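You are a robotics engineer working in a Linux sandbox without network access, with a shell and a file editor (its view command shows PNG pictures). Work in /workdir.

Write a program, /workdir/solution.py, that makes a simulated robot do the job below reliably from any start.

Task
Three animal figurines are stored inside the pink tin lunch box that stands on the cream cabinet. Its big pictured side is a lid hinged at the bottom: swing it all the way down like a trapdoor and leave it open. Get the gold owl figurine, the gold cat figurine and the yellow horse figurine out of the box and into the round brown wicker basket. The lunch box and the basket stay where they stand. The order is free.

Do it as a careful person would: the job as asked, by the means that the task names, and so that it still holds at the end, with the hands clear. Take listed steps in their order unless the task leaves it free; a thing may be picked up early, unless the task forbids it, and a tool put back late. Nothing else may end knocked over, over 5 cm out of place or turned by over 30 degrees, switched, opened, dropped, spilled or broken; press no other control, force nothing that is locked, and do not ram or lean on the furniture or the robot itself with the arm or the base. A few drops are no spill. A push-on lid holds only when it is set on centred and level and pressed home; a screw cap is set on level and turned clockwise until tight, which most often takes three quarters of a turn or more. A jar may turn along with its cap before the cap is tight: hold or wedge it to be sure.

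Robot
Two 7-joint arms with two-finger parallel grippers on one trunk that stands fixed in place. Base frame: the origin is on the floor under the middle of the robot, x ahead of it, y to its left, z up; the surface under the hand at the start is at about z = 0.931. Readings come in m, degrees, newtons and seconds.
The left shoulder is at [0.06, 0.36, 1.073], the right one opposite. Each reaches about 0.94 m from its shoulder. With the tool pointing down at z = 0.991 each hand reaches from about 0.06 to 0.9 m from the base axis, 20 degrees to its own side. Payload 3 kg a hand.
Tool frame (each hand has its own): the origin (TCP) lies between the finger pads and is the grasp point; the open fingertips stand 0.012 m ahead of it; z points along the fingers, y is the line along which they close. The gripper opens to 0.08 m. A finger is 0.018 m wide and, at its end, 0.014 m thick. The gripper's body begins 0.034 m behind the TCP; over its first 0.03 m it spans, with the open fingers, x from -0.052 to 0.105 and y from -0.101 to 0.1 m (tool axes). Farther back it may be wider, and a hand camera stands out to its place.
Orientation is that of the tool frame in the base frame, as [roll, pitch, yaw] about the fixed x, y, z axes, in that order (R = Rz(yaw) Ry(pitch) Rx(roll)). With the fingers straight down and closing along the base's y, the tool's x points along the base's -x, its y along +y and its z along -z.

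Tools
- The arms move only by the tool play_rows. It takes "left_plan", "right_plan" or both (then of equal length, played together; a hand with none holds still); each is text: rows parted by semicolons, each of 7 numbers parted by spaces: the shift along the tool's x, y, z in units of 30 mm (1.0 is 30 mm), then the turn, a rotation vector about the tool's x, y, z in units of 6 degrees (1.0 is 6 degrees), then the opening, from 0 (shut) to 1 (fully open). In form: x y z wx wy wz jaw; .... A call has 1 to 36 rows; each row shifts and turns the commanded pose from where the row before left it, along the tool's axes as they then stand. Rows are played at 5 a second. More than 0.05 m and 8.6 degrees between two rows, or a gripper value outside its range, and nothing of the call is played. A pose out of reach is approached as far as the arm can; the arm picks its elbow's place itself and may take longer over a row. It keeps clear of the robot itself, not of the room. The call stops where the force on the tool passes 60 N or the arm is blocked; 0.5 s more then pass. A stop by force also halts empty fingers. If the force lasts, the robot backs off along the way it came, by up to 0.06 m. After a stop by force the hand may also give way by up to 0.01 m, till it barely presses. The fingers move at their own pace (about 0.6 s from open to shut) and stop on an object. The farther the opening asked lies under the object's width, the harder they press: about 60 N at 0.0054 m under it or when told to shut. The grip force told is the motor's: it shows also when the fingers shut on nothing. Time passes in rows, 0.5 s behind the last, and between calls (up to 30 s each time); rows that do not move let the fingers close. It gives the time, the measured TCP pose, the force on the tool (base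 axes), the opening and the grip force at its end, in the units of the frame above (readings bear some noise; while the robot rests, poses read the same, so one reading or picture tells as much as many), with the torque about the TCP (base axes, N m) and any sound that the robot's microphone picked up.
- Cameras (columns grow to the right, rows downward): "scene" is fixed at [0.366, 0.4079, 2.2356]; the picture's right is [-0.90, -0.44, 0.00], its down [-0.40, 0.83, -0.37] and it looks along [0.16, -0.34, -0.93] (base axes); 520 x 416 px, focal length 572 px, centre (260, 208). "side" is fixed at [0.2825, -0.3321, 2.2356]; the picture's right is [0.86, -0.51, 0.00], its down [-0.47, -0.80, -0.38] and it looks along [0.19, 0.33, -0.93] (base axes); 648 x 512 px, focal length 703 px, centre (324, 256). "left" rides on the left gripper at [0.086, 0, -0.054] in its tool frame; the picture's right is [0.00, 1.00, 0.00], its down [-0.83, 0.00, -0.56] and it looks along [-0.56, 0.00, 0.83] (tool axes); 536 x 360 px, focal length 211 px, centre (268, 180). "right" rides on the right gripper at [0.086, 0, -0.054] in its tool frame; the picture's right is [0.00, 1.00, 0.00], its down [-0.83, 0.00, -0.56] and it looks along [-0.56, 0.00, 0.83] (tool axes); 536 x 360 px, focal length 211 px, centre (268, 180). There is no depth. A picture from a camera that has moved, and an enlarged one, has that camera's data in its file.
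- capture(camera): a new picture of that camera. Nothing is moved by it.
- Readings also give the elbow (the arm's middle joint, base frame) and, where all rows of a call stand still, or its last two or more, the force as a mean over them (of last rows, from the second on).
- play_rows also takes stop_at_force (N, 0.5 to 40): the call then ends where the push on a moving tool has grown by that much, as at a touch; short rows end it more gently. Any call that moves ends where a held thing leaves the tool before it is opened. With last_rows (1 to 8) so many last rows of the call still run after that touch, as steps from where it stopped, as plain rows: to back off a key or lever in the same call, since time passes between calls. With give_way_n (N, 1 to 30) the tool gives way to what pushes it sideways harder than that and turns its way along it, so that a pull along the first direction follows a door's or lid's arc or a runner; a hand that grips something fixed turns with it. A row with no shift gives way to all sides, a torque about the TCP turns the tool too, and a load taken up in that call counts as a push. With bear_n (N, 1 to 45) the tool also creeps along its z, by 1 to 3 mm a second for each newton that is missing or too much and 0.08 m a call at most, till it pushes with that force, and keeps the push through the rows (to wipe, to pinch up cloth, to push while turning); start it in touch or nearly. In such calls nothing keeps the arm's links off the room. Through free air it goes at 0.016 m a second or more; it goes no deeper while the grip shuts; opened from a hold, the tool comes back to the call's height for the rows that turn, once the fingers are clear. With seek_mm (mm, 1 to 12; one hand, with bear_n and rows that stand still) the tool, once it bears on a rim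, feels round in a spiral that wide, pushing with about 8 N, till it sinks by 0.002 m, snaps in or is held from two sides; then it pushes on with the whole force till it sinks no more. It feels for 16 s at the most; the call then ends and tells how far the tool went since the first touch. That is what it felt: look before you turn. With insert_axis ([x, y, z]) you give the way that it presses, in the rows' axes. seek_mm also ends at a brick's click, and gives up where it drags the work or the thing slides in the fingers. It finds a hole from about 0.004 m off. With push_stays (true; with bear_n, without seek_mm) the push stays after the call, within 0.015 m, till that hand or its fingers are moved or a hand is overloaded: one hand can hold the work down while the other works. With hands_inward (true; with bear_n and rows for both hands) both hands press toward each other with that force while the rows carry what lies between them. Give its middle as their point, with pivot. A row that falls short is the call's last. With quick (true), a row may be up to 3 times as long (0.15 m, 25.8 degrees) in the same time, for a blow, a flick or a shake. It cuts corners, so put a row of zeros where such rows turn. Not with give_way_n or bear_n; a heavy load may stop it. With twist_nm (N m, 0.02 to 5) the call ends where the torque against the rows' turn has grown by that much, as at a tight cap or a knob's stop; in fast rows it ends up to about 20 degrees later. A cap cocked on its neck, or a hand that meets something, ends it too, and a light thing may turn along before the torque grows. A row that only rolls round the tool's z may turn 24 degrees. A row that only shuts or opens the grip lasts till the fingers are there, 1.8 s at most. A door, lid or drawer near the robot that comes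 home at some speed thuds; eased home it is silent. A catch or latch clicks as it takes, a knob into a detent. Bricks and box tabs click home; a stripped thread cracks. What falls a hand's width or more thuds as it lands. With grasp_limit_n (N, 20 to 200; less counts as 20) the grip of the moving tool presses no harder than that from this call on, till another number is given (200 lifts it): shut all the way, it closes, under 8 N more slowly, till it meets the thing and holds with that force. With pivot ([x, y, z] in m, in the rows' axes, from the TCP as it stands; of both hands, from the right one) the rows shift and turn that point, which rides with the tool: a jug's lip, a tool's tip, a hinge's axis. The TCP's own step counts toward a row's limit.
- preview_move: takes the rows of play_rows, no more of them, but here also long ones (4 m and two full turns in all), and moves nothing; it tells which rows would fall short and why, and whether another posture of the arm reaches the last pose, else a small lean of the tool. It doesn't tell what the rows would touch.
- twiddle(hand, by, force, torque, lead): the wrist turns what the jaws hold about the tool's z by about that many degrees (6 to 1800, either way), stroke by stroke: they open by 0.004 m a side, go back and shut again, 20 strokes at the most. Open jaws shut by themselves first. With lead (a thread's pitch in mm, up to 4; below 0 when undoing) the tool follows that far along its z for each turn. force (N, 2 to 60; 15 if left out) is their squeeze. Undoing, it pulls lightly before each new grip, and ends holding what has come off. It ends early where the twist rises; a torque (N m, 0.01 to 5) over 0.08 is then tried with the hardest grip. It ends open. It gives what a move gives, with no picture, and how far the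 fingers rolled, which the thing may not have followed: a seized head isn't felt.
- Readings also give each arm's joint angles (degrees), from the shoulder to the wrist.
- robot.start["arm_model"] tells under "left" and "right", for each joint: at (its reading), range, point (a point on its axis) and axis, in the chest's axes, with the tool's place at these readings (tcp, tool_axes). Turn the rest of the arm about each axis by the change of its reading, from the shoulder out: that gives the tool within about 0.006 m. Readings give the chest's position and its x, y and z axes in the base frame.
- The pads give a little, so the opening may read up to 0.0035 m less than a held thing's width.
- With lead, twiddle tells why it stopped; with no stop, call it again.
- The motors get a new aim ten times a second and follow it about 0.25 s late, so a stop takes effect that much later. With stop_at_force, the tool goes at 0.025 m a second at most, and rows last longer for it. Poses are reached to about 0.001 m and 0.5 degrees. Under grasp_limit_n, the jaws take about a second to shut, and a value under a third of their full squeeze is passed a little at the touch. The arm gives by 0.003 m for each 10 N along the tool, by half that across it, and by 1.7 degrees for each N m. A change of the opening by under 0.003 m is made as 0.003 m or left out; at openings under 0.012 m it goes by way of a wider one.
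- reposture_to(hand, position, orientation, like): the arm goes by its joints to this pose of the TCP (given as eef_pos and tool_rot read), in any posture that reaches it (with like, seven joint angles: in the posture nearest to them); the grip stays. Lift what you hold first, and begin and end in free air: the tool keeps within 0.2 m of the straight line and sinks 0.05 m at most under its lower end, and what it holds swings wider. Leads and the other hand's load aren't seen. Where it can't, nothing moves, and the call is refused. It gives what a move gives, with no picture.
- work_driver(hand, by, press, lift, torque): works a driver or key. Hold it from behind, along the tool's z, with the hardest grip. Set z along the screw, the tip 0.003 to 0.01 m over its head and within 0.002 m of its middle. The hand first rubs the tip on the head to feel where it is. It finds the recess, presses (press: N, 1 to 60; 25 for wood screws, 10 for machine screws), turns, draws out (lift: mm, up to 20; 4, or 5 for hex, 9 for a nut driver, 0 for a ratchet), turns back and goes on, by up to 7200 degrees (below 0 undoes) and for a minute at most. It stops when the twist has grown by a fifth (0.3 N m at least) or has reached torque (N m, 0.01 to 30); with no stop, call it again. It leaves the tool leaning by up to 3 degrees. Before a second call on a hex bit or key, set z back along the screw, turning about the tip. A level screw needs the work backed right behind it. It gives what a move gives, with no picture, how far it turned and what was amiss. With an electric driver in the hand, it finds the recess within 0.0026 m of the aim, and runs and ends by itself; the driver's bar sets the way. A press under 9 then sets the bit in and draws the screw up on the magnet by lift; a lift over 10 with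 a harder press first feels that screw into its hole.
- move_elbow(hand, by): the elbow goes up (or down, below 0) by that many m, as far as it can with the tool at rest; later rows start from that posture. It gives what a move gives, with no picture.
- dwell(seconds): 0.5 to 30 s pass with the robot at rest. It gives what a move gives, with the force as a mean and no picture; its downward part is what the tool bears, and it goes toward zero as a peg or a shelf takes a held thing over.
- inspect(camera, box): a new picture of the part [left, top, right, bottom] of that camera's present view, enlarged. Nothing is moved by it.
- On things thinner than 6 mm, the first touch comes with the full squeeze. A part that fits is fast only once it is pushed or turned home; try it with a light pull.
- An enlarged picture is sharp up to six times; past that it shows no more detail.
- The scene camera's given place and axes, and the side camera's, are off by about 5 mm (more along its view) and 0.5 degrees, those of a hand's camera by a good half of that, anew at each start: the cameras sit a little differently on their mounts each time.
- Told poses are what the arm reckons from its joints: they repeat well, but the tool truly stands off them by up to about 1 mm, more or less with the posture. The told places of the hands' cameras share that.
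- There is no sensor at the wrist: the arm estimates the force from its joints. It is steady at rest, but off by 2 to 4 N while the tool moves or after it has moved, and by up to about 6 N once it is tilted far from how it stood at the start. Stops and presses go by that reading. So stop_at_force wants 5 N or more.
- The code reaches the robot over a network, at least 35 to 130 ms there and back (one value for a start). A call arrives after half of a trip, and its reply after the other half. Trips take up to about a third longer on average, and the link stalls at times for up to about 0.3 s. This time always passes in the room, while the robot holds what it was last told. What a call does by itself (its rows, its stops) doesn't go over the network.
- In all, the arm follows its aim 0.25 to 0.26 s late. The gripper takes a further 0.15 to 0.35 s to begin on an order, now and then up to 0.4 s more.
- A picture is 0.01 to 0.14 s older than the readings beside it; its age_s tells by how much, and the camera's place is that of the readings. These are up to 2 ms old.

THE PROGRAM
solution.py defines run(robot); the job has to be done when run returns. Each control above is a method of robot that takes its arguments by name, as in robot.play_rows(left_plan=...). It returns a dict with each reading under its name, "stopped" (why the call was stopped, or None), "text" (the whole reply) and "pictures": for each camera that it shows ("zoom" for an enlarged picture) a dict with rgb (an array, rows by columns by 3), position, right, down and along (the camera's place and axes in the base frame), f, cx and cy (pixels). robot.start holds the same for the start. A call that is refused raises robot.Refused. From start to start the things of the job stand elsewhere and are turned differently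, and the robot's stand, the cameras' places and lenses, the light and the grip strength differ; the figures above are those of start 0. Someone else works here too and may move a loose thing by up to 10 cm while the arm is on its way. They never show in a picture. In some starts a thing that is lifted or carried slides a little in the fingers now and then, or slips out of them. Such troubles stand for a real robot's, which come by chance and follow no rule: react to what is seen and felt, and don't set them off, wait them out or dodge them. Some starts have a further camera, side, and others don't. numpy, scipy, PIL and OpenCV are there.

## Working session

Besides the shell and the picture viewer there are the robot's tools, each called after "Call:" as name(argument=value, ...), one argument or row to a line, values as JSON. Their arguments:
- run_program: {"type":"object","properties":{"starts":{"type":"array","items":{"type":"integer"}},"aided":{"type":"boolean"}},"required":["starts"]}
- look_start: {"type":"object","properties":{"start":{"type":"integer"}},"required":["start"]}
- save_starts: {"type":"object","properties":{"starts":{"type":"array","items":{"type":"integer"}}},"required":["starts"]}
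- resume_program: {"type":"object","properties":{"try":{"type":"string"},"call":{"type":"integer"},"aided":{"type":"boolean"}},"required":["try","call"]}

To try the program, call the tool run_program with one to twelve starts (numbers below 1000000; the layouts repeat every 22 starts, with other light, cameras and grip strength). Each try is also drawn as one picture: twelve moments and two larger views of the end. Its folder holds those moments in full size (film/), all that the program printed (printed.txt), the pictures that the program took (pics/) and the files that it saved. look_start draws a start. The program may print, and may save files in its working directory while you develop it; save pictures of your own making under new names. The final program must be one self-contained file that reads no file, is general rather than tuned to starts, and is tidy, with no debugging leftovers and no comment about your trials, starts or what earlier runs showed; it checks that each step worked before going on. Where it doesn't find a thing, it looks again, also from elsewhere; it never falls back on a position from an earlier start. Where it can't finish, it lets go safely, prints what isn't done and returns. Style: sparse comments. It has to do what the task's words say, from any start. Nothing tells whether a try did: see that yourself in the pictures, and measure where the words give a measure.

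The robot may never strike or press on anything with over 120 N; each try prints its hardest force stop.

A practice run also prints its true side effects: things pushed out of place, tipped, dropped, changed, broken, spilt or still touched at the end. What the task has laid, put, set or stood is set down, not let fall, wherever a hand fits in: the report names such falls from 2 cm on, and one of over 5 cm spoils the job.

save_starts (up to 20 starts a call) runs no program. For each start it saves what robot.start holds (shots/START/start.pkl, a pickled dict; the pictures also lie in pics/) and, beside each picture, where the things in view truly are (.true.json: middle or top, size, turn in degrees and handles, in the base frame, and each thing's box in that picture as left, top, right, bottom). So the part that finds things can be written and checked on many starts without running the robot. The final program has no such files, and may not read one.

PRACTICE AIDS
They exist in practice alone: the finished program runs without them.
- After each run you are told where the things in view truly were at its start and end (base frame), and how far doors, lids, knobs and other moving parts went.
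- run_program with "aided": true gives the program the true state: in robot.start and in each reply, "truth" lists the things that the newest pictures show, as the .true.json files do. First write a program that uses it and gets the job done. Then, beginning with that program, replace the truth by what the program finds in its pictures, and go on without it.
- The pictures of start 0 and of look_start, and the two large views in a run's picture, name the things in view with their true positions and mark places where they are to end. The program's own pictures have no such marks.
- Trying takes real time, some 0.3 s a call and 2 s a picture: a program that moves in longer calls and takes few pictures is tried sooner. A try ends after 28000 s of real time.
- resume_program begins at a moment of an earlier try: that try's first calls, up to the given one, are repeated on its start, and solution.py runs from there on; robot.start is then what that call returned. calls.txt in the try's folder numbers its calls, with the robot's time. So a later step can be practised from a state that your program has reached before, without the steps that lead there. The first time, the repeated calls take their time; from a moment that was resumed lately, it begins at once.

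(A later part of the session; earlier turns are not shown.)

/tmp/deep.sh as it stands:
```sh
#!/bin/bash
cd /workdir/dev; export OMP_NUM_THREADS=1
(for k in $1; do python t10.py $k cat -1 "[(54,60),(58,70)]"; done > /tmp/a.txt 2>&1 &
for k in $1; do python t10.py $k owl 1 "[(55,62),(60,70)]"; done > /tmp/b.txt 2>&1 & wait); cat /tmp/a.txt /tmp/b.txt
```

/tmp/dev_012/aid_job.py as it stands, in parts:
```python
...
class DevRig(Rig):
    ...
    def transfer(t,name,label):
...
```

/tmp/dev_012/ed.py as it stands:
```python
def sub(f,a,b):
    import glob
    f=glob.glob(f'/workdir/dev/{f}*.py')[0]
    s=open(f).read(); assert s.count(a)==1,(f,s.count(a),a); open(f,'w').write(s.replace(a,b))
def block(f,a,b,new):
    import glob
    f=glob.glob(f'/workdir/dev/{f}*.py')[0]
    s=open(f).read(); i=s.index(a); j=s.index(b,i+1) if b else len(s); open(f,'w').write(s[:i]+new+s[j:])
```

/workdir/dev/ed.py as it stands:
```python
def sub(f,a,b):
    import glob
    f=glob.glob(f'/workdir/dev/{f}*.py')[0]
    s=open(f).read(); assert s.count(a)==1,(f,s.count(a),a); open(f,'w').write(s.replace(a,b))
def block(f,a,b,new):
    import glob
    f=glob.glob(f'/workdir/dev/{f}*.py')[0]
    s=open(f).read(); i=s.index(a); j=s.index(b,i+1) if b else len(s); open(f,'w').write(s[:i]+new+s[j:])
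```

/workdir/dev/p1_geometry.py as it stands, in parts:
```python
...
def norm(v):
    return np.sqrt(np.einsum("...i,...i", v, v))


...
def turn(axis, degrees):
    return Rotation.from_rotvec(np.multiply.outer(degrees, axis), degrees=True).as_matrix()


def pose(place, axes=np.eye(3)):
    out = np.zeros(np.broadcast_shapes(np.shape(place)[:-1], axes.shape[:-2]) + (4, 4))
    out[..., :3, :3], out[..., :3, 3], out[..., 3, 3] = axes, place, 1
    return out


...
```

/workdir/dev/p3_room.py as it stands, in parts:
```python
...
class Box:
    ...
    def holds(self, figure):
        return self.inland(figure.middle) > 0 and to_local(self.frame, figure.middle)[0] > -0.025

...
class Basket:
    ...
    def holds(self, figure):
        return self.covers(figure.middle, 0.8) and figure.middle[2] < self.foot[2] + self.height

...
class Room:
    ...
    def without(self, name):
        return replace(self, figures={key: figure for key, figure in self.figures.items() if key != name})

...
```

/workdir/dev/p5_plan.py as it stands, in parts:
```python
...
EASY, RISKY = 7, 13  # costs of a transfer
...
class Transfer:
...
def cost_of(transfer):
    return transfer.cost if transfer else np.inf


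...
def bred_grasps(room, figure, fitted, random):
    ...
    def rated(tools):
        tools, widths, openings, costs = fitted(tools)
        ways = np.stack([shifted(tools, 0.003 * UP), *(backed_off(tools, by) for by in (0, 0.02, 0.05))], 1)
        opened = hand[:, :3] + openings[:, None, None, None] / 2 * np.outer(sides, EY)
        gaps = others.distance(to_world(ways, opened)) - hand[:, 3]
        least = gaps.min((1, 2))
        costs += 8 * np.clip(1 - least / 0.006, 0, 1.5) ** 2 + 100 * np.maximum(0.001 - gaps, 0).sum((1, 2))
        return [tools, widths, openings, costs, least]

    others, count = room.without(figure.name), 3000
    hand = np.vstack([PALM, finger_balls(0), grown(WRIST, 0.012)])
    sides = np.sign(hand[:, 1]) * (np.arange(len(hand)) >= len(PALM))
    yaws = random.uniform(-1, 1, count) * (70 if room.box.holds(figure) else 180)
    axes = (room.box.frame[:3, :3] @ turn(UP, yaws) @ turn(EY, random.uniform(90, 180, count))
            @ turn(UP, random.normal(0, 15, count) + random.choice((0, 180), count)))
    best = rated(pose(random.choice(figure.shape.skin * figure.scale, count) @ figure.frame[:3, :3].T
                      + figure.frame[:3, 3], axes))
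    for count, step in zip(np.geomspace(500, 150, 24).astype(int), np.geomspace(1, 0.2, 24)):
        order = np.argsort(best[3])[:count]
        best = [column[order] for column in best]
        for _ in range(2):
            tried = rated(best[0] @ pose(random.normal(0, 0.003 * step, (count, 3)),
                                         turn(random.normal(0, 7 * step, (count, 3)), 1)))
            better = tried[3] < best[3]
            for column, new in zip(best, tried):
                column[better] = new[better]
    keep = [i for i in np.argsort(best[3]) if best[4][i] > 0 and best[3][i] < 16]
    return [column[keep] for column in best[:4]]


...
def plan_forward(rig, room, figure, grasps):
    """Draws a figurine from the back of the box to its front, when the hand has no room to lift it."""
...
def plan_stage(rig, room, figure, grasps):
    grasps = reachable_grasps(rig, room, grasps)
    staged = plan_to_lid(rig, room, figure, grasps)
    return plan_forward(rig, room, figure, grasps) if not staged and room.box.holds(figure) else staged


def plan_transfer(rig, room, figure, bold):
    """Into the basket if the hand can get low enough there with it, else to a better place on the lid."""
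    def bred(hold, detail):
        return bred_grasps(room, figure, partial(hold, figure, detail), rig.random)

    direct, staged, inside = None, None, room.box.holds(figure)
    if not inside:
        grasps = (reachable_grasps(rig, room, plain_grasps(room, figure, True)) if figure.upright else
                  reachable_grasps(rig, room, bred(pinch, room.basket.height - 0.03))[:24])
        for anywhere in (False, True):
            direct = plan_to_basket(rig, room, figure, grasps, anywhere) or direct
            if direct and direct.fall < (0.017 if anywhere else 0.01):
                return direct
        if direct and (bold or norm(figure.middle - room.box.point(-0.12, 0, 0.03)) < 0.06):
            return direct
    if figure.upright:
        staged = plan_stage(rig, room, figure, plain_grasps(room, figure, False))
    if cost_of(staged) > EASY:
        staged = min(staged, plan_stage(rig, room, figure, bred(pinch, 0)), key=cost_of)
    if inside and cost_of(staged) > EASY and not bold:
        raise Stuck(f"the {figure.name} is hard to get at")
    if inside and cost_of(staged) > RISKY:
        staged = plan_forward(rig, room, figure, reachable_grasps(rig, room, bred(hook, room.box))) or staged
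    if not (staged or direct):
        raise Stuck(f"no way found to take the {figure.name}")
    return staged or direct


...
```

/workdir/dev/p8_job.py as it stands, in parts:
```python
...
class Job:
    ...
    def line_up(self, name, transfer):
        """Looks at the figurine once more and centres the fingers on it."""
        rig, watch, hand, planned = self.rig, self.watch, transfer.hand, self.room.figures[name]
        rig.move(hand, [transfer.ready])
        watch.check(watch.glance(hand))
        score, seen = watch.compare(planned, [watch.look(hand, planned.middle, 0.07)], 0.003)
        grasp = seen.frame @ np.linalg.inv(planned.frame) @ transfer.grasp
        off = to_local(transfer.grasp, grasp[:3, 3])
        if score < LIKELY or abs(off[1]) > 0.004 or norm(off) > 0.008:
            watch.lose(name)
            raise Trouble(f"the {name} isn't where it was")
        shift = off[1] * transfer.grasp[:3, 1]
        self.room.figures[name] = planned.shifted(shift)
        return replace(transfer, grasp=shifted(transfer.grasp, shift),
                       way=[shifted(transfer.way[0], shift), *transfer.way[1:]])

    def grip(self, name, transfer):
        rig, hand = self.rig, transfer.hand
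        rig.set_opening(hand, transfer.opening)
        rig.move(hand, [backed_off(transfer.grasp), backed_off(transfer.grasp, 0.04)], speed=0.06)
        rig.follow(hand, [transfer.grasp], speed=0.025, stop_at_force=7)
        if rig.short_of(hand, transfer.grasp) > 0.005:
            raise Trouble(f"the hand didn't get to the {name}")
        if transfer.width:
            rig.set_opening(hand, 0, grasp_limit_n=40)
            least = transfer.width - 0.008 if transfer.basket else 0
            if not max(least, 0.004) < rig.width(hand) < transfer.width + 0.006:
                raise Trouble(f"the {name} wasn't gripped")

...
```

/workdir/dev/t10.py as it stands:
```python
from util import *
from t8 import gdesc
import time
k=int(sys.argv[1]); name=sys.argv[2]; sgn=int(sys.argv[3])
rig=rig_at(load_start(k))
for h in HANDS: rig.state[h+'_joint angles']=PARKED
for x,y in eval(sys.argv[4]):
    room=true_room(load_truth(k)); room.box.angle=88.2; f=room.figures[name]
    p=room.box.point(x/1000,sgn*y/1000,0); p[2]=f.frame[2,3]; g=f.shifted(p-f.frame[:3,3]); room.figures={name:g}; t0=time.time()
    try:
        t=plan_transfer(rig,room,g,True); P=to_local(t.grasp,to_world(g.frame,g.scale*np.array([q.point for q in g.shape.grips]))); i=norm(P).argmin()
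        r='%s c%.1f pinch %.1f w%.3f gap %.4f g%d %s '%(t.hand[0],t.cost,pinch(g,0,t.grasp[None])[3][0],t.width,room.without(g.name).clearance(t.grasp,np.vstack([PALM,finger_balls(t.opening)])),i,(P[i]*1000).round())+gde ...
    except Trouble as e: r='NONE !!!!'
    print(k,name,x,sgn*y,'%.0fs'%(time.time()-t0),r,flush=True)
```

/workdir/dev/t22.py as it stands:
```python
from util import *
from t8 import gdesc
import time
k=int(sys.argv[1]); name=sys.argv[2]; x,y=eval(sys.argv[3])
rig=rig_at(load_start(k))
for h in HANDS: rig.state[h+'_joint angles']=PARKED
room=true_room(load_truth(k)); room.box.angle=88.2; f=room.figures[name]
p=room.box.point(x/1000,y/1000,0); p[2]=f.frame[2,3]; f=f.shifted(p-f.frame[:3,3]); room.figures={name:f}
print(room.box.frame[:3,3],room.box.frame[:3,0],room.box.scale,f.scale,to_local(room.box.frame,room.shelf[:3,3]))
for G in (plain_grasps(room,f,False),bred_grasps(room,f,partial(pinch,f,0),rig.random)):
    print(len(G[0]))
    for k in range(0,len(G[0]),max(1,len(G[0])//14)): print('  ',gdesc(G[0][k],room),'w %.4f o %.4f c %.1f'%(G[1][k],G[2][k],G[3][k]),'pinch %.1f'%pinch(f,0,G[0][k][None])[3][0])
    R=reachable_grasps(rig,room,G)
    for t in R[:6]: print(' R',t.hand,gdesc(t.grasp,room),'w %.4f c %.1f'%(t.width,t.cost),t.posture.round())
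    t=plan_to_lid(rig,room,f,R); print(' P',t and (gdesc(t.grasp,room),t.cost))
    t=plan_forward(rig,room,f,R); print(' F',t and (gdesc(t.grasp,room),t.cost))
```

```bash
cd /workdir && cp dev/p5_plan.py /tmp/p5_es.py && cat > /tmp/e.py <<'EOF'
import sys; sys.path.insert(0,'/workdir/dev')
from ed import *
block('p5','    for count, step in zip(np.geomspace(500','    keep = [i for i in np.argsort(best[3])','''    for count, step in zip(np.geomspace(600, 200, 30).astype(int), np.geomspace(1, 0.25, 30)):
        best = elite(best, count)
        parents = best[0][(len(best[0]) * random.random(450) ** 1.5).astype(int)]
        children = rated(parents @ pose(random.normal(0, 0.003 * step, (len(parents), 3)),
                                        turn(random.normal(0, 7 * step, (len(parents), 3)), 1)))
        best = [np.concatenate(pair) for pair in zip(best, children)]
    best = elite(best, 300)
''')
sub('p5','''    others, count = room.without(figure.name), 3000
''','''    def elite(columns, count):
        order = np.argsort(columns[3])
        kinds = np.round(columns[0][order, :3] * (2, 0, 14, 50))
        return [column[order[np.sort(np.unique(kinds, axis=0, return_index=True)[1])[:count]]] for column in columns]

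    others, count = room.without(figure.name), 3000
''')
EOF
python /tmp/e.py; timeout 570 /tmp/deep.sh "17 1 4 0 7 10"
```

```text
17 cat 54 -60 7s l c11.4 pinch 4.0 w0.027 gap 0.0055 g0 [-3. -1.  4.] tilt 89 xz+1.0 yaw -37 roll-18 h0.069
17 cat 58 -70 10s l c15.6 pinch 1.7 w-0.000 gap 0.0024 g0 [ -6. -25.   3.] tilt 88 xz+1.0 yaw -45 roll-10 h0.068
1 cat 54 -60 7s l c6.6 pinch 0.4 w0.028 gap 0.0054 g0 [-1. -1.  3.] tilt 89 xz+0.9 yaw -34 roll-20 h0.069
1 cat 58 -70 10s l c16.7 pinch 2.4 w-0.000 gap 0.0024 g0 [ 2. 24.  4.] tilt 57 xz-0.8 yaw -36 roll -0 h0.072
4 cat 54 -60 8s l c5.9 pinch 0.2 w0.029 gap 0.0055 g0 [-0. -1.  1.] tilt 88 xz+0.9 yaw -38 roll-23 h0.071
4 cat 58 -70 6s l c8.8 pinch 0.2 w0.029 gap 0.0046 g0 [-1. -1.  1.] tilt 89 xz+0.9 yaw -38 roll-23 h0.072
0 cat 54 -60 6s l c11.3 pinch 4.6 w0.028 gap 0.0035 g0 [-11.   1.   4.] tilt 52 xz-0.8 yaw -25 roll -5 h0.064
0 cat 58 -70 9s l c18.4 pinch 2.8 w-0.000 gap 0.0029 g0 [-5. 24.  4.] tilt 56 xz-0.8 yaw -35 roll -5 h0.070
7 cat 54 -60 6s l c7.5 pinch 0.3 w0.027 gap 0.0052 g0 [-1. -1.  2.] tilt 88 xz+0.9 yaw -33 roll-19 h0.067
7 cat 58 -70 10s l c16.4 pinch 3.2 w-0.000 gap 0.0031 g0 [ -6. -25.   4.] tilt 88 xz+1.0 yaw -43 roll -9 h0.068
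10 cat 54 -60 6s r c9.6 pinch 0.7 w0.028 gap 0.0035 g0 [ 1. -0.  4.] tilt 88 xz+1.0 yaw -17 roll-18 h0.066
10 cat 58 -70 9s l c14.7 pinch 5.4 w-0.000 gap 0.0037 g0 [ -5. -25.   5.] tilt 86 xz+1.0 yaw -44 roll-15 h0.066
17 owl 55 62 9s l c14.0 pinch 45.0 w-0.000 gap 0.0027 g0 [ 5. 23.  8.] tilt 66 xz+0.8 yaw  56 roll 26 h0.053
17 owl 60 70 8s l c23.8 pinch 7.6 w0.000 gap 0.0033 g0 [-3. 22.  4.] tilt 88 xz+1.0 yaw  28 roll 10 h0.063
1 owl 55 62 9s l c12.3 pinch 31.0 w-0.000 gap 0.0022 g0 [ 5. 22.  6.] tilt 67 xz+0.8 yaw  57 roll 26 h0.054
1 owl 60 70 9s l c24.0 pinch 6.6 w-0.000 gap 0.0032 g0 [-2. 21.  2.] tilt 88 xz+1.0 yaw  28 roll 10 h0.063
4 owl 55 62 9s l c11.6 pinch 33.8 w0.000 gap 0.0026 g0 [ 5. 21.  6.] tilt 68 xz+0.8 yaw  56 roll 27 h0.056
4 owl 60 70 9s l c25.0 pinch 14.3 w-0.000 gap 0.0009 g1 [-15.  18.   7.] tilt 77 xz+1.0 yaw  28 roll  7 h0.050
0 owl 55 62 9s l c14.6 pinch 38.6 w-0.000 gap 0.0017 g0 [ 5. 22.  8.] tilt 68 xz+0.8 yaw  56 roll 26 h0.056
0 owl 60 70 8s l c23.8 pinch 6.4 w0.000 gap 0.0025 g0 [-0. 21.  2.] tilt 87 xz+1.0 yaw  27 roll 13 h0.062
7 owl 55 62 8s l c17.0 pinch 38.9 w-0.000 gap 0.0024 g0 [ 5. 23.  8.] tilt 68 xz+0.8 yaw  55 roll 24 h0.054
7 owl 60 70 8s l c24.9 pinch 8.6 w-0.000 gap 0.0029 g0 [-4. 22.  4.] tilt 87 xz+1.0 yaw  31 roll 11 h0.063
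10 owl 55 62 10s l c23.9 pinch 7.7 w-0.000 gap 0.0024 g0 [-5. 21.  3.] tilt 88 xz+1.0 yaw  28 roll  9 h0.066
10 owl 60 70 8s l c24.8 pinch 10.3 w0.000 gap 0.0018 g0 [-2. 21.  5.] tilt 87 xz+1.0 yaw  31 roll 13 h0.062
```

```bash
cd /workdir/dev && export OMP_NUM_THREADS=1; (python t22.py 7 owl 54,61 > /tmp/a.txt & python t22.py 0 cat 55,-63 > /tmp/b.txt & wait); cat /tmp/a.txt /tmp/b.txt
```

```text
[0.845 0.091 0.927] [ 0.9976 -0.0698  0.    ] 1.0 0.9523809523809523 [-0.336  0.25   0.   ]
0
 P None
 F None
61
   tilt 88 xz+0.9 yaw  27 roll 19 h0.063 w 0.0307 o 0.0405 c 5.6 pinch 0.9
   tilt 88 xz+0.9 yaw  29 roll 21 h0.064 w 0.0304 o 0.0414 c 6.2 pinch 0.9
   tilt 88 xz+1.0 yaw  20 roll 14 h0.063 w 0.0316 o 0.0396 c 6.6 pinch 2.6
   tilt 88 xz+1.0 yaw  16 roll 11 h0.062 w 0.0313 o 0.0393 c 6.8 pinch 1.9
   tilt 87 xz+1.0 yaw  24 roll 14 h0.063 w 0.0318 o 0.0398 c 7.3 pinch 3.8
   tilt 66 xz+0.9 yaw  34 roll 17 h0.038 w 0.0359 o 0.0439 c 8.0 pinch 1.3
   tilt 65 xz+0.9 yaw  34 roll 15 h0.037 w 0.0357 o 0.0437 c 8.9 pinch 1.1
   tilt 88 xz+0.9 yaw  32 roll 19 h0.064 w 0.0325 o 0.0405 c 9.8 pinch 6.7
   tilt 88 xz+0.9 yaw  36 roll 19 h0.064 w 0.0322 o 0.0408 c 10.5 pinch 7.4
   tilt 88 xz+0.9 yaw  32 roll 19 h0.062 w 0.0322 o 0.0409 c 11.0 pinch 4.1
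   tilt 88 xz+0.9 yaw  38 roll 18 h0.061 w 0.0327 o 0.0407 c 12.1 pinch 5.3
   tilt 84 xz+0.9 yaw  35 roll 22 h0.060 w 0.0356 o 0.0447 c 14.0 pinch 8.8
   tilt 89 xz+0.9 yaw  20 roll 21 h0.071 w 0.0339 o 0.0419 c 14.5 pinch 13.2
   tilt 78 xz+0.9 yaw  33 roll 19 h0.049 w 0.0398 o 0.0478 c 14.8 pinch 9.5
   tilt 87 xz+0.9 yaw  19 roll 23 h0.070 w 0.0343 o 0.0423 c 15.1 pinch 12.9
   tilt 89 xz+0.9 yaw  28 roll 21 h0.068 w 0.0340 o 0.0420 c 16.0 pinch 13.9
 R left tilt 87 xz+1.0 yaw  17 roll 15 h0.063 w 0.0318 c 8.8 [  30.   26.   -4.  109. -129.   53.  -17.]
 R left tilt 88 xz+0.9 yaw  27 roll 19 h0.063 w 0.0307 c 8.9 [ 68.  43. -47.  99. -98.  42. -16.]
 R left tilt 87 xz+1.0 yaw  23 roll 16 h0.061 w 0.0325 c 9.0 [  39.   29.  -12.  105. -118.   54.  -20.]
 R left tilt 88 xz+1.0 yaw  17 roll 13 h0.063 w 0.0315 c 9.1 [  31.   26.   -4.  109. -129.   54.  -19.]
 R left tilt 87 xz+1.0 yaw  24 roll 16 h0.061 w 0.0323 c 9.2 [  39.   30.  -12.  104. -116.   55.  -22.]
 R left tilt 88 xz+1.0 yaw  20 roll 13 h0.063 w 0.0314 c 9.5 [  31.   28.   -4.  107. -125.   56.  -21.]
 P ('tilt 89 xz+0.9 yaw  20 roll 21 h0.071', np.float64(20.59850536203778))
 F ('tilt 87 xz+1.0 yaw  17 roll 15 h0.063', np.float64(17.13459291340838))
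[0.733 0.187 0.936] [ 0.9996 -0.03    0.    ] 0.9975669099756684 1.0055248618784531 [-0.292  0.178  0.   ]
0
 P None
 F None
104
   tilt 88 xz+0.9 yaw -20 roll-20 h0.068 w 0.0285 o 0.0365 c 0.4 pinch 0.2
   tilt 89 xz+0.9 yaw -35 roll-20 h0.070 w 0.0282 o 0.0362 c 0.9 pinch 0.7
   tilt 90 xz+1.0 yaw -17 roll-14 h0.072 w 0.0288 o 0.0368 c 2.0 pinch 0.8
   tilt 90 xz+1.0 yaw -32 roll-16 h0.073 w 0.0284 o 0.0364 c 3.9 pinch 2.9
   tilt 55 xz-0.8 yaw -28 roll -5 h0.068 w 0.0285 o 0.0365 c 5.9 pinch 0.7
   tilt 89 xz+1.0 yaw -14 roll-11 h0.074 w 0.0289 o 0.0369 c 7.6 pinch 0.6
   tilt 51 xz-0.8 yaw -27 roll -1 h0.061 w 0.0263 o 0.0343 c 8.2 pinch 4.9
   tilt 53 xz-0.8 yaw -25 roll -3 h0.064 w 0.0275 o 0.0355 c 8.9 pinch 5.8
   tilt 54 xz-0.8 yaw -28 roll -5 h0.065 w 0.0285 o 0.0365 c 9.5 pinch 3.0
   tilt 92 xz+1.0 yaw -21 roll -7 h0.079 w 0.0287 o 0.0367 c 10.2 pinch 2.8
   tilt 50 xz-0.8 yaw -25 roll  4 h0.059 w 0.0236 o 0.0316 c 10.6 pinch 7.3
   tilt 62 xz-0.9 yaw -27 roll -1 h0.079 w 0.0287 o 0.0367 c 11.9 pinch 3.9
   tilt 49 xz-0.7 yaw -23 roll  7 h0.060 w 0.0225 o 0.0305 c 12.7 pinch 9.3
   tilt 92 xz+1.0 yaw -25 roll-12 h0.080 w 0.0291 o 0.0371 c 14.5 pinch 9.6
   tilt 48 xz-0.7 yaw -24 roll  3 h0.059 w 0.0237 o 0.0317 c 15.3 pinch 7.4
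 R left tilt 55 xz-0.8 yaw -29 roll -2 h0.068 w 0.0286 c 6.3 [ 15.   1.   6. 123.  87.  10. -92.]
 R left tilt 56 xz-0.8 yaw -28 roll  2 h0.070 w 0.0287 c 6.5 [   7.    2.   15.  122.   95.    4. -101.]
 R left tilt 52 xz-0.8 yaw -27 roll -1 h0.063 w 0.0281 c 7.0 [  7.   1.  15. 125.  70.   6. -74.]
 R left tilt 55 xz-0.8 yaw -28 roll -5 h0.068 w 0.0285 c 7.7 [ 14.   1.   6. 123.  86.  10. -88.]
 R left tilt 58 xz-0.8 yaw -29 roll -3 h0.071 w 0.0285 c 8.4 [ 17.   1.   3. 123.  96.  10. -99.]
 R left tilt 57 xz-0.8 yaw -26 roll  5 h0.072 w 0.0287 c 8.6 [  -2.    3.   27.  120.  106.   -0. -113.]
 P ('tilt 55 xz-0.8 yaw -28 roll -5 h0.068', np.float64(11.55705947351129))
 F ('tilt 56 xz-0.8 yaw -28 roll  2 h0.070', np.float64(13.280391398169813))
```

```bash
cd /workdir && cat > /tmp/e.py <<'EOF'
import sys; sys.path.insert(0,'/workdir/dev')
from ed import *
sub('p5','''    return plan_forward(rig, room, figure, grasps) if not staged and room.box.holds(figure) else staged
''','''    if cost_of(staged) > RISKY and room.box.holds(figure):
        return min(staged, plan_forward(rig, room, figure, grasps), key=cost_of)
    return staged
''')
sub('p8','norm(off) > 0.008:','norm(off) > 0.005 + 0.001 * min(self.setbacks[name], 3):')
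sub('p8','''            least = transfer.width - 0.008 if transfer.basket else 0
''','''            least = transfer.width - (0.008 if transfer.basket else 0.014)
''')
EOF
python /tmp/e.py; cd dev; export OMP_NUM_THREADS=1
(for k in $(seq 0 21); do python t10.py $k cat -1 "[(54,59)]"; done > /tmp/a.txt 2>&1 &
for k in $(seq 0 21); do python t10.py $k cat -1 "[(55,65)]"; done > /tmp/b.txt 2>&1 & wait); cat /tmp/a.txt /tmp/b.txt
```

```text
0 cat 54 -59 6s l c9.1 pinch 0.6 w0.029 gap 0.0019 g0 [-5.  1.  3.] tilt 55 xz-0.8 yaw -26 roll -2 h0.068
1 cat 54 -59 7s l c8.4 pinch 0.2 w0.028 gap 0.0047 g0 [ 1. -1. -0.] tilt 87 xz+0.9 yaw -33 roll-21 h0.067
2 cat 54 -59 7s r c6.1 pinch 0.2 w0.029 gap 0.0070 g0 [ 1. -0.  3.] tilt 88 xz+0.9 yaw -22 roll-19 h0.069
3 cat 54 -59 7s l c8.3 pinch 0.2 w0.027 gap 0.0057 g0 [ 0. -1.  1.] tilt 87 xz+0.9 yaw -35 roll-19 h0.066
4 cat 54 -59 8s l c6.8 pinch 0.7 w0.028 gap 0.0047 g0 [-3. -1. -4.] tilt 88 xz+0.9 yaw -39 roll-25 h0.074
5 cat 54 -59 7s r c5.9 pinch 0.2 w0.028 gap 0.0047 g0 [-0. -1.  2.] tilt 88 xz+0.9 yaw -29 roll-21 h0.069
6 cat 54 -59 7s r c5.7 pinch 0.2 w0.028 gap 0.0076 g0 [-0. -0.  2.] tilt 89 xz+0.9 yaw -21 roll-19 h0.069
7 cat 54 -59 6s l c8.1 pinch 0.2 w0.027 gap 0.0060 g0 [-1. -1.  2.] tilt 88 xz+1.0 yaw -32 roll-18 h0.067
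8 cat 54 -59 6s l c10.2 pinch 2.3 w0.028 gap 0.0027 g0 [-8.  1.  4.] tilt 53 xz-0.8 yaw -26 roll -4 h0.065
9 cat 54 -59 7s r c7.8 pinch 1.1 w0.029 gap 0.0044 g0 [ 1. -0.  4.] tilt 88 xz+1.0 yaw -16 roll-18 h0.070
10 cat 54 -59 6s r c9.2 pinch 1.3 w0.028 gap 0.0039 g0 [ 1. -0.  4.] tilt 88 xz+0.9 yaw -17 roll-19 h0.066
11 cat 54 -59 7s l c6.7 pinch 0.9 w0.027 gap 0.0062 g0 [-1. -1.  3.] tilt 88 xz+0.9 yaw -32 roll-20 h0.068
12 cat 54 -59 7s l c9.9 pinch 0.9 w0.027 gap 0.0056 g0 [-1. -1.  3.] tilt 88 xz+1.0 yaw -35 roll-17 h0.069
13 cat 54 -59 6s l c6.1 pinch 0.3 w0.028 gap 0.0048 g0 [-0. -1.  2.] tilt 87 xz+0.9 yaw -37 roll-23 h0.068
14 cat 54 -59 7s l c9.2 pinch 1.5 w0.029 gap 0.0028 g0 [-6.  1.  4.] tilt 55 xz-0.8 yaw -26 roll -5 h0.068
15 cat 54 -59 7s r c5.9 pinch 0.2 w0.028 gap 0.0075 g0 [ 0. -0.  3.] tilt 88 xz+1.0 yaw -19 roll-18 h0.069
16 cat 54 -59 8s r c6.7 pinch 0.5 w0.028 gap 0.0064 g0 [ 0. -0.  3.] tilt 88 xz+1.0 yaw -19 roll-18 h0.069
17 cat 54 -59 7s l c12.7 pinch 0.2 w0.027 gap 0.0054 g0 [-0. -1.  2.] tilt 88 xz+0.9 yaw -33 roll-18 h0.066
18 cat 54 -59 6s l c10.8 pinch 0.4 w0.029 gap 0.0012 g0 [-4.  1.  3.] tilt 57 xz-0.8 yaw -25 roll -1 h0.070
19 cat 54 -59 7s r c5.1 pinch 0.3 w0.029 gap 0.0060 g0 [ 0. -0.  2.] tilt 88 xz+0.9 yaw -26 roll-21 h0.069
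20 cat 54 -59 7s l c8.0 pinch 0.2 w0.027 gap 0.0043 g0 [-1. -1.  1.] tilt 87 xz+0.9 yaw -37 roll-22 h0.069
21 cat 54 -59 7s r c7.2 pinch 0.5 w0.029 gap 0.0047 g0 [-0. -0.  3.] tilt 89 xz+1.0 yaw -18 roll-18 h0.071
0 cat 55 -65 6s l c13.0 pinch 1.2 w0.029 gap 0.0007 g0 [-5.  1.  4.] tilt 55 xz-0.8 yaw -27 roll -4 h0.068
1 cat 55 -65 6s l c7.8 pinch 0.4 w0.028 gap 0.0054 g0 [-0. -1.  3.] tilt 88 xz+0.9 yaw -35 roll-20 h0.068
2 cat 55 -65 7s r c6.4 pinch 0.2 w0.028 gap 0.0065 g0 [ 1. -0.  2.] tilt 87 xz+0.9 yaw -22 roll-20 h0.068
3 cat 55 -65 6s l c11.1 pinch 0.3 w0.027 gap 0.0058 g0 [-0. -1.  2.] tilt 87 xz+0.9 yaw -39 roll-20 h0.066
4 cat 55 -65 8s l c6.9 pinch 0.2 w0.029 gap 0.0062 g0 [ 0. -1.  2.] tilt 89 xz+0.9 yaw -38 roll-21 h0.071
5 cat 55 -65 6s r c6.7 pinch 0.3 w0.028 gap 0.0044 g0 [ 0. -1.  3.] tilt 89 xz+0.9 yaw -28 roll-20 h0.069
6 cat 55 -65 7s r c6.6 pinch 0.3 w0.028 gap 0.0052 g0 [ 1. -0.  3.] tilt 88 xz+0.9 yaw -27 roll-21 h0.068
7 cat 55 -65 6s l c10.4 pinch 1.1 w0.027 gap 0.0052 g0 [-2. -1.  3.] tilt 89 xz+0.9 yaw -37 roll-19 h0.068
8 cat 55 -65 9s l c16.6 pinch 1.6 w0.000 gap 0.0027 g0 [-4. 24.  4.] tilt 55 xz-0.8 yaw -33 roll -0 h0.068
9 cat 55 -65 6s l c8.3 pinch 1.1 w0.028 gap 0.0036 g0 [ 1. -1.  3.] tilt 85 xz+0.9 yaw -41 roll-26 h0.070
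10 cat 55 -65 6s r c11.7 pinch 0.4 w0.028 gap 0.0016 g0 [-0. -0.  3.] tilt 88 xz+1.0 yaw -17 roll-17 h0.067
11 cat 55 -65 6s l c7.1 pinch 0.6 w0.027 gap 0.0044 g0 [-0. -1.  3.] tilt 88 xz+0.9 yaw -33 roll-21 h0.068
12 cat 55 -65 6s l c8.3 pinch 0.8 w0.027 gap 0.0045 g0 [ 0. -1.  3.] tilt 87 xz+0.9 yaw -39 roll-21 h0.067
13 cat 55 -65 6s l c11.4 pinch 1.0 w0.028 gap 0.0017 g0 [-6.  1.  4.] tilt 55 xz-0.8 yaw -28 roll -3 h0.065
14 cat 55 -65 6s l c7.0 pinch 0.4 w0.028 gap 0.0047 g0 [ 1. -1.  3.] tilt 87 xz+0.9 yaw -35 roll-23 h0.070
15 cat 55 -65 7s r c6.7 pinch 0.6 w0.028 gap 0.0057 g0 [ 2. -0.  3.] tilt 88 xz+0.9 yaw -20 roll-19 h0.067
16 cat 55 -65 7s r c8.1 pinch 1.9 w0.028 gap 0.0054 g0 [ 0. -0.  5.] tilt 88 xz+1.0 yaw -19 roll-18 h0.069
17 cat 55 -65 7s l c12.8 pinch 0.5 w0.027 gap 0.0036 g0 [ 1. -1.  3.] tilt 87 xz+0.9 yaw -38 roll-20 h0.065
18 cat 55 -65 6s l c12.5 pinch 2.0 w0.029 gap 0.0010 g0 [-7.  1.  4.] tilt 56 xz-0.8 yaw -26 roll -1 h0.068
19 cat 55 -65 6s r c5.8 pinch 0.4 w0.029 gap 0.0051 g0 [ 1. -0.  2.] tilt 87 xz+0.9 yaw -26 roll-22 h0.069
20 cat 55 -65 7s l c10.7 pinch 4.3 w0.028 gap 0.0054 g0 [-2. -1.  5.] tilt 89 xz+0.9 yaw -36 roll-20 h0.070
21 cat 55 -65 7s r c9.0 pinch 1.0 w0.029 gap 0.0037 g0 [ 1. -0.  3.] tilt 88 xz+0.9 yaw -26 roll-22 h0.070
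```

```bash
cd /workdir/dev; cat t8.py
```

```text
from util import *
import time
def scenario(k,kind,rng):
    room=true_room(load_truth(k)); room.box.angle=88.2
    name=rng.choice(list(SHAPES)); f=room.figures[name]
    for n,a in zip([n for n in SHAPES if n!=name],(0,120)):
        room.figures[n]=replace(room.figures[n],frame=pose(room.basket.foot+0.032*heading(a)+0.005*UP,room.figures[n].frame[:3,:3]))
    ST=stances(name,f.scale,kind in 'ABE')
    for _ in range(5000):
        if kind=='A': g=f.shifted(-f.frame[:3,3])
        else: g=ST[rng.integers(len(ST))]
        if kind in 'ABC': p=room.box.point(rng.uniform(0.0,0.07),rng.uniform(-.09,.09),0)
        else: p=room.box.point(rng.uniform(-0.25,0.05),rng.uniform(-.35,.17),0)
        p[2]=room.level(p); g=g.shifted(p); b=g.balls()
        if (room.without(name).distance(b[:,:3]+0.001*UP,floors=False)-b[:,3]).min()>0 and room.inland(p)>0.03 and not room.basket.holds(g) and (kind in 'ABC')==room.box.holds(g) and (kind not in 'AB' or to_local(room.box.frame,p)[0]>0.023): break
    room.figures[name]=g
    return room,g
def where(room,g): return '%s n%.3f v%+.3f dir%4.0f'%(g.name[0],*to_local(room.box.frame,g.middle)[:2],np.degrees(np.arctan2(*(room.box.frame[:3,:3].T@g.frame[:3,0 if g.upright else 2])[1::-1])))
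def gdesc(t,room):
    z=room.box.frame[:3,:3].T@t[:3,:3]
    return 'tilt%3.0f xz%+.1f yaw%4.0f roll%3.0f h%.3f'%(np.degrees(np.arccos(-z[2,2])),z[2,0],np.degrees(np.arctan(-z[0,1]/z[1,1])),np.degrees(np.arcsin(z[2,1])),t[2,3]-room.table)
if __name__=='__main__':
  rig=rig_at(load_start(0))
  for h in HANDS: rig.state[h+'_joint angles']=PARKED
  for kind in sys.argv[1]:
    for i in eval(sys.argv[2]):
        rng=np.random.default_rng(i+100); room,g=scenario(i%22,kind,rng); t0=time.time()
        try:
            t=plan_transfer(rig,room,g,True)
            r='%s %s c%.1f pinch %.1f w%.3f gap %.4f fall %.3f '%(t.hand[0],'BASKET' if t.basket else 'lid',t.cost,pinch(g,0,t.grasp[None])[3][0],t.width,room.without(g.name).clearance(t.grasp,np.vstack([PALM,finger_balls(t.opening)])),t.fall)+gdesc(t.grasp,room)
        except Trouble as e: r='NONE !!!!'
        print(kind,i,where(room,g),'%.0fs'%(time.time()-t0),r,flush=True)
```

```bash
cd /workdir/dev; export OMP_NUM_THREADS=1; (python t8.py BCDE "range(16)" > /tmp/a.txt 2>&1 &
sed "s#^import time#import time; exec(open('/tmp/p5_es.py').read())#" t8.py > t8old.py; python t8old.py BCDE "range(16)" > /tmp/b.txt 2>&1 & wait); paste <(cut -c1-105 /tmp/a.txt) <(cut -c30-75 /tmp/b.txt); rm t8old.py
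```

```text
B 0 o n0.042 v-0.038 dir -58 8s l lid c5.5 pinch 1.4 w0.032 gap 0.0050 fall 0.000 tilt 49 xz-0.7 yaw -22 	7s l lid c7.2 pinch 1.9 w0.033 gap 0.0039 fall
B 1 h n0.025 v+0.051 dir -24 8s l lid c4.9 pinch 3.3 w0.016 gap 0.0051 fall 0.000 tilt 36 xz-0.6 yaw   8 	7s l lid c4.6 pinch 2.5 w0.016 gap 0.0063 fall
B 2 c n0.041 v+0.058 dir  41 2s l lid c6.5 pinch 1.0 w0.029 gap 0.0036 fall 0.000 tilt 55 xz-0.8 yaw  26 	2s l lid c6.5 pinch 1.0 w0.029 gap 0.0036 fall
B 3 c n0.060 v-0.071 dir 179 11s l lid c18.8 pinch 7.0 w-0.000 gap 0.0014 fall 0.000 tilt 87 xz+1.0 yaw -	10s l lid c18.5 pinch 4.5 w0.000 gap 0.0018 fa
B 4 o n0.048 v-0.051 dir -55 8s l lid c8.1 pinch 0.6 w0.039 gap 0.0026 fall 0.000 tilt 62 xz+0.8 yaw -30 	8s l lid c7.9 pinch 1.0 w0.039 gap 0.0029 fall
B 5 h n0.028 v-0.053 dir-131 6s r lid c1.5 pinch 0.5 w0.018 gap 0.0062 fall 0.000 tilt 73 xz+0.9 yaw -38 	5s r lid c2.4 pinch 0.6 w0.018 gap 0.0065 fall
B 6 c n0.050 v-0.018 dir  48 8s r lid c6.9 pinch 0.8 w0.027 gap 0.0058 fall 0.000 tilt 90 xz+0.9 yaw -13 	7s r lid c8.8 pinch 0.5 w0.027 gap 0.0016 fall
B 7 h n0.033 v+0.000 dir-131 5s l lid c7.0 pinch 5.3 w0.028 gap 0.0069 fall 0.000 tilt 73 xz+0.9 yaw -33 	5s l lid c5.3 pinch 3.4 w0.021 gap 0.0084 fall
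B 8 h n0.043 v+0.006 dir 100 5s l lid c5.5 pinch 1.1 w0.018 gap 0.0055 fall 0.000 tilt 81 xz+0.9 yaw  18 	5s l lid c7.6 pinch 0.9 w0.018 gap 0.0034 fall
B 9 c n0.059 v+0.045 dir-163 8s l lid c10.5 pinch 2.1 w0.029 gap 0.0035 fall 0.000 tilt 89 xz+0.9 yaw  25	11s l lid c14.4 pinch 33.4 w-0.000 gap 0.0012 
B 10 c n0.036 v+0.038 dir -32 2s l lid c6.6 pinch 0.7 w0.028 gap 0.0022 fall 0.000 tilt 55 xz-0.8 yaw  20	 2s l lid c6.6 pinch 0.7 w0.028 gap 0.0022 fal
B 11 c n0.054 v-0.070 dir 122 12s l lid c19.0 pinch 0.6 w0.000 gap 0.0022 fall 0.000 tilt 54 xz-0.8 yaw -	 5s l lid c10.4 pinch 3.7 w0.027 gap 0.0058 fa
B 12 h n0.034 v-0.001 dir -87 8s l lid c6.6 pinch 4.1 w0.071 gap 0.0066 fall 0.000 tilt 51 xz-0.7 yaw   5	 7s l lid c5.9 pinch 3.5 w0.072 gap 0.0051 fal
B 13 h n0.035 v-0.059 dir-156 6s l lid c3.1 pinch 2.6 w0.009 gap 0.0049 fall 0.000 tilt 52 xz-0.8 yaw  18	 5s l lid c2.6 pinch 3.5 w0.008 gap 0.0060 fal
B 14 h n0.043 v+0.026 dir 140 5s l lid c2.7 pinch 0.9 w0.018 gap 0.0055 fall 0.000 tilt 77 xz+0.9 yaw  32	 6s l lid c7.1 pinch 3.1 w0.017 gap 0.0047 fal
B 15 c n0.042 v+0.008 dir-120 2s l lid c6.2 pinch 0.2 w0.029 gap 0.0025 fall 0.000 tilt 55 xz-0.8 yaw   8	 2s l lid c6.2 pinch 0.2 w0.029 gap 0.0025 fal
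C 0 o n0.042 v-0.038 dir 122 9s l lid c22.3 pinch 25.4 w-0.000 gap 0.0013 fall 0.000 tilt 56 xz+0.8 yaw -	7s l lid c18.2 pinch 9.3 w0.028 gap 0.0025 fal
C 1 h n0.025 v+0.051 dir 111 6s l lid c8.1 pinch 2.0 w0.054 gap 0.0026 fall 0.000 tilt 59 xz+0.8 yaw   6 	7s l lid c9.0 pinch 2.1 w0.054 gap 0.0020 fall
C 2 c n0.041 v+0.058 dir-139 6s l lid c6.9 pinch 2.4 w0.028 gap 0.0033 fall 0.000 tilt 51 xz+0.7 yaw  36 	5s l lid c8.0 pinch 3.1 w0.028 gap 0.0025 fall
C 3 c n0.016 v-0.057 dir  89 7s r lid c9.9 pinch 3.3 w0.061 gap 0.0015 fall 0.000 tilt 53 xz+0.8 yaw -35 	6s r lid c10.2 pinch 4.7 w0.060 gap 0.0025 fal
C 4 o n0.048 v-0.051 dir 125 10s l lid c15.1 pinch 34.7 w-0.000 gap 0.0034 fall 0.000 tilt 56 xz+0.8 yaw 	9s l lid c21.3 pinch 40.8 w-0.000 gap 0.0047 f
C 5 h n0.028 v-0.053 dir-116 6s l lid c3.6 pinch 3.2 w0.010 gap 0.0056 fall 0.000 tilt 70 xz+0.9 yaw  24 	5s l lid c4.5 pinch 4.1 w0.009 gap 0.0053 fall
C 6 c n0.003 v-0.068 dir -27 8s l lid c2.1 pinch 0.3 w0.040 gap 0.0062 fall 0.000 tilt 31 xz-0.5 yaw -16 	8s l lid c2.2 pinch 0.4 w0.040 gap 0.0075 fall
C 7 h n0.033 v+0.000 dir -86 7s l lid c6.9 pinch 4.7 w0.010 gap 0.0072 fall 0.000 tilt 79 xz+1.0 yaw  -2 	4s l lid c7.4 pinch 4.7 w0.010 gap 0.0064 fall
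C 8 h n0.043 v+0.006 dir-155 7s NONE !!!!	6s NONE !!!!
C 9 c n0.011 v+0.001 dir 107 7s l lid c6.0 pinch 1.9 w0.065 gap 0.0053 fall 0.000 tilt 30 xz-0.5 yaw  -9 	8s l lid c8.5 pinch 2.8 w0.064 gap 0.0039 fall
C 10 c n0.036 v+0.038 dir-107 7s NONE !!!!	 7s NONE !!!!
C 11 c n0.012 v+0.001 dir-148 7s l lid c5.6 pinch 1.2 w0.036 gap 0.0058 fall 0.000 tilt 30 xz-0.5 yaw  13	 6s l lid c5.9 pinch 1.4 w0.036 gap 0.0053 fal
C 12 h n0.005 v-0.001 dir  48 8s l lid c6.0 pinch 4.1 w0.008 gap 0.0057 fall 0.000 tilt 58 xz+0.9 yaw -40	 6s l lid c6.4 pinch 4.1 w0.008 gap 0.0066 fal
C 13 h n0.035 v-0.059 dir  99 9s l lid c9.7 pinch 39.9 w0.000 gap 0.0034 fall 0.000 tilt 58 xz+0.8 yaw -5	 8s l lid c9.9 pinch 38.1 w-0.000 gap 0.0036 f
C 14 h n0.010 v-0.012 dir-100 5s l lid c4.8 pinch 4.8 w0.011 gap 0.0052 fall 0.000 tilt 18 xz-0.3 yaw -15	 5s l lid c7.0 pinch 6.5 w0.071 gap 0.0047 fal
C 15 c n0.042 v+0.008 dir -75 7s l lid c12.8 pinch 6.5 w0.010 gap 0.0027 fall 0.000 tilt 58 xz+0.8 yaw   	 10s l lid c16.3 pinch 19.7 w-0.000 gap 0.0036
D 0 o n-0.071 v-0.200 dir 122 9s r BASKET c6.4 pinch 2.1 w0.041 gap 0.0054 fall 0.006 tilt 16 xz-0.2 yaw 	 11s r BASKET c8.7 pinch 2.1 w0.030 gap 0.0056
D 1 h n-0.142 v+0.058 dir 111 6s r BASKET c2.7 pinch 0.8 w0.016 gap 0.0093 fall 0.000 tilt 45 xz+0.5 yaw 	 5s l BASKET c3.6 pinch 1.1 w0.016 gap 0.0117 
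D 2 c n-0.074 v+0.078 dir-139 8s l BASKET c14.2 pinch 0.2 w0.035 gap 0.0064 fall 0.030 tilt 36 xz+0.6 yaw	 8s r BASKET c8.5 pinch 1.0 w0.029 gap 0.0031 
D 3 c n-0.183 v-0.255 dir  89 6s r BASKET c3.9 pinch 0.4 w0.039 gap 0.0079 fall 0.000 tilt 49 xz+0.8 yaw 	 5s r BASKET c3.6 pinch 0.8 w0.025 gap 0.0057 
D 4 o n-0.137 v+0.042 dir-100 5s r BASKET c2.1 pinch 0.7 w0.034 gap 0.0065 fall 0.000 tilt 50 xz+0.8 yaw 	 5s r BASKET c4.5 pinch 0.7 w0.034 gap 0.0066 
D 5 h n-0.131 v-0.243 dir-116 6s l BASKET c1.8 pinch 0.7 w0.010 gap 0.0093 fall 0.000 tilt 40 xz+0.4 yaw 	 5s l BASKET c1.9 pinch 0.8 w0.010 gap 0.0111 
D 6 c n0.039 v-0.278 dir  63 11s r BASKET c12.8 pinch 1.3 w0.027 gap 0.0046 fall 0.030 tilt 23 xz-0.4 yaw	10s r BASKET c11.5 pinch 1.5 w0.027 gap 0.0033
D 7 h n-0.107 v-0.089 dir -86 6s r BASKET c1.5 pinch 0.6 w0.009 gap 0.0113 fall 0.000 tilt 48 xz-0.6 yaw 	 5s r BASKET c2.3 pinch 1.4 w0.009 gap 0.0144 
D 8 h n-0.060 v-0.289 dir  85 6s r BASKET c5.3 pinch 0.8 w0.048 gap 0.0101 fall 0.003 tilt 36 xz+0.6 yaw 	 5s r BASKET c5.2 pinch 0.8 w0.049 gap 0.0111 
D 9 c n-0.205 v-0.088 dir 107 6s r BASKET c4.9 pinch 2.0 w0.048 gap 0.0075 fall 0.000 tilt 56 xz+0.8 yaw 	 6s r BASKET c4.2 pinch 0.9 w0.027 gap 0.0058 
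D 10 c n-0.096 v+0.021 dir-107 7s r BASKET c7.7 pinch 1.4 w0.026 gap 0.0060 fall 0.012 tilt 41 xz+0.7 yaw	7 6s r BASKET c11.0 pinch 1.1 w0.026 gap 0.003
D 11 c n-0.199 v-0.087 dir-148 6s l BASKET c11.2 pinch 0.2 w0.034 gap 0.0062 fall 0.022 tilt 23 xz-0.4 ya	8 5s r BASKET c4.8 pinch 1.2 w0.028 gap 0.0045
D 12 h n-0.227 v-0.092 dir  48 5s r BASKET c8.2 pinch 3.2 w0.040 gap 0.0062 fall 0.006 tilt 32 xz-0.5 yaw	8 5s r BASKET c7.3 pinch 3.2 w0.040 gap 0.0074
D 13 h n-0.205 v-0.275 dir -66 8s r BASKET c2.1 pinch 0.4 w0.017 gap 0.0082 fall 0.000 tilt 35 xz+0.6 yaw	6 7s l BASKET c2.4 pinch 0.4 w0.017 gap 0.0061
D 14 h n-0.207 v-0.125 dir-100 8s l BASKET c6.0 pinch 3.0 w0.043 gap 0.0054 fall 0.000 tilt 47 xz+0.7 yaw	0 8s l BASKET c6.1 pinch 3.4 w0.043 gap 0.0063
D 15 c n-0.069 v-0.067 dir -75 7s r BASKET c7.0 pinch 1.9 w0.046 gap 0.0094 fall 0.003 tilt 46 xz+0.7 yaw	5 7s r BASKET c6.6 pinch 1.9 w0.046 gap 0.0061
E 0 o n-0.071 v-0.200 dir -58 3s r BASKET c0.7 pinch 10.8 w0.034 gap 0.0163 fall 0.000 tilt  0 xz+0.0 yaw	 3s r BASKET c0.7 pinch 10.8 w0.034 gap 0.0163
E 1 h n-0.142 v+0.058 dir -24 3s r BASKET c2.2 pinch 0.5 w0.011 gap 0.0376 fall 0.003 tilt 10 xz+0.2 yaw 	 3s r BASKET c2.2 pinch 0.5 w0.011 gap 0.0376 
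E 2 c n-0.074 v+0.078 dir  41 2s l BASKET c1.1 pinch 0.1 w0.029 gap 0.0274 fall 0.000 tilt  0 xz+0.0 yaw 	 2s l BASKET c1.1 pinch 0.1 w0.029 gap 0.0274 
E 3 c n-0.183 v-0.255 dir 104 3s r BASKET c1.4 pinch 4.2 w0.028 gap 0.0534 fall 0.000 tilt 20 xz-0.3 yaw 	 3s r BASKET c1.4 pinch 4.2 w0.028 gap 0.0534 
E 4 o n-0.137 v+0.042 dir  65 3s r BASKET c0.4 pinch 0.0 w0.034 gap 0.0499 fall 0.000 tilt 10 xz-0.2 yaw 	 3s r BASKET c0.4 pinch 0.0 w0.034 gap 0.0499 
E 5 h n-0.131 v-0.243 dir-131 2s r BASKET c0.2 pinch 0.5 w0.011 gap 0.0479 fall 0.000 tilt 10 xz+0.2 yaw 	 2s r BASKET c0.2 pinch 0.5 w0.011 gap 0.0479 
E 6 c n0.039 v-0.278 dir -72 3s r BASKET c0.9 pinch 0.1 w0.029 gap 0.0118 fall 0.000 tilt  0 xz+0.0 yaw  	3s r BASKET c0.9 pinch 0.1 w0.029 gap 0.0118 f
E 7 h n-0.107 v-0.089 dir-131 1s r BASKET c0.5 pinch 0.8 w0.010 gap 0.0459 fall 0.000 tilt  0 xz+0.0 yaw 	 1s r BASKET c0.5 pinch 0.8 w0.010 gap 0.0459 
E 8 h n-0.060 v-0.289 dir -65 1s r BASKET c1.9 pinch 0.7 w0.011 gap 0.0065 fall 0.000 tilt 10 xz-0.2 yaw 	 1s r BASKET c1.9 pinch 0.7 w0.011 gap 0.0065 
E 9 c n-0.205 v-0.088 dir 107 3s r BASKET c0.8 pinch 0.1 w0.029 gap 0.0424 fall 0.000 tilt 10 xz-0.2 yaw 	 3s r BASKET c0.8 pinch 0.1 w0.029 gap 0.0424 
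E 10 c n-0.096 v+0.021 dir -32 2s r BASKET c2.9 pinch 3.0 w0.028 gap 0.0190 fall 0.003 tilt 20 xz-0.3 yaw	2 2s r BASKET c2.9 pinch 3.0 w0.028 gap 0.0190
E 11 c n-0.199 v-0.087 dir  47 3s r BASKET c0.8 pinch 0.1 w0.028 gap 0.0389 fall 0.000 tilt 20 xz-0.3 yaw	7 3s r BASKET c0.8 pinch 0.1 w0.028 gap 0.0389
E 12 h n-0.227 v-0.092 dir -87 2s r BASKET c2.6 pinch 1.1 w0.011 gap 0.0483 fall 0.006 tilt 10 xz-0.2 yaw	7 2s r BASKET c2.6 pinch 1.1 w0.011 gap 0.0483
E 13 h n-0.112 v+0.169 dir 129 1s l BASKET c8.7 pinch 1.5 w0.011 gap 0.0053 fall 0.006 tilt 30 xz+0.5 yaw	9 1s l BASKET c8.7 pinch 1.5 w0.011 gap 0.0053
E 14 h n-0.207 v-0.125 dir-100 2s r BASKET c1.1 pinch 2.1 w0.011 gap 0.0073 fall 0.000 tilt 20 xz+0.3 yaw	0 2s r BASKET c1.1 pinch 2.1 w0.011 gap 0.0073
E 15 c n-0.069 v-0.067 dir-120 2s r BASKET c1.1 pinch 0.1 w0.029 gap 0.0147 fall 0.000 tilt  0 xz+0.0 yaw	0 2s r BASKET c1.1 pinch 0.1 w0.029 gap 0.0147
```

```bash
cd /workdir/dev; export OMP_NUM_THREADS=1; sed 's/room.basket.height - 0.03)/room.basket.height - 0.02)/' p5_plan.py > /tmp/p5_a.py; sed 's/room.basket.height - 0.03)/room.basket.height - 0.01)/' p5_plan.py > /tmp/p5_b.py; for v in a b; do sed "s#^import time#import time; exec(open('/tmp/p5_$v.py').read())#" t8.py > t8$v.py; python t8$v.py D "range(30)" > /tmp/$v.txt 2>&1 & done; wait; sed "s#^import time#import time; exec(open('/tmp/p5_es.py').read())#" t8.py > t8a.py; (python t8a.py D "range(30)" > /tmp/c.txt & python t8.py D "range(30)" > /tmp/d.txt & wait); rm t8a.py t8b.py; f(){ sed -E 's/.*s [lr] (BASKET|lid) (c[0-9.]+) pinch ([0-9.]+).*fall ([0-9.]+).*/\1 \2 p\3 f\4/; s/.*NONE.*/NONE/' $1; }; paste <(cut -c1-6 /tmp/a.txt) <(f /tmp/c.txt) <(f /tmp/d.txt) <(f /tmp/a.txt) <(f /tmp/b.txt) | column -t
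```

```text
bash: column: command not found
```

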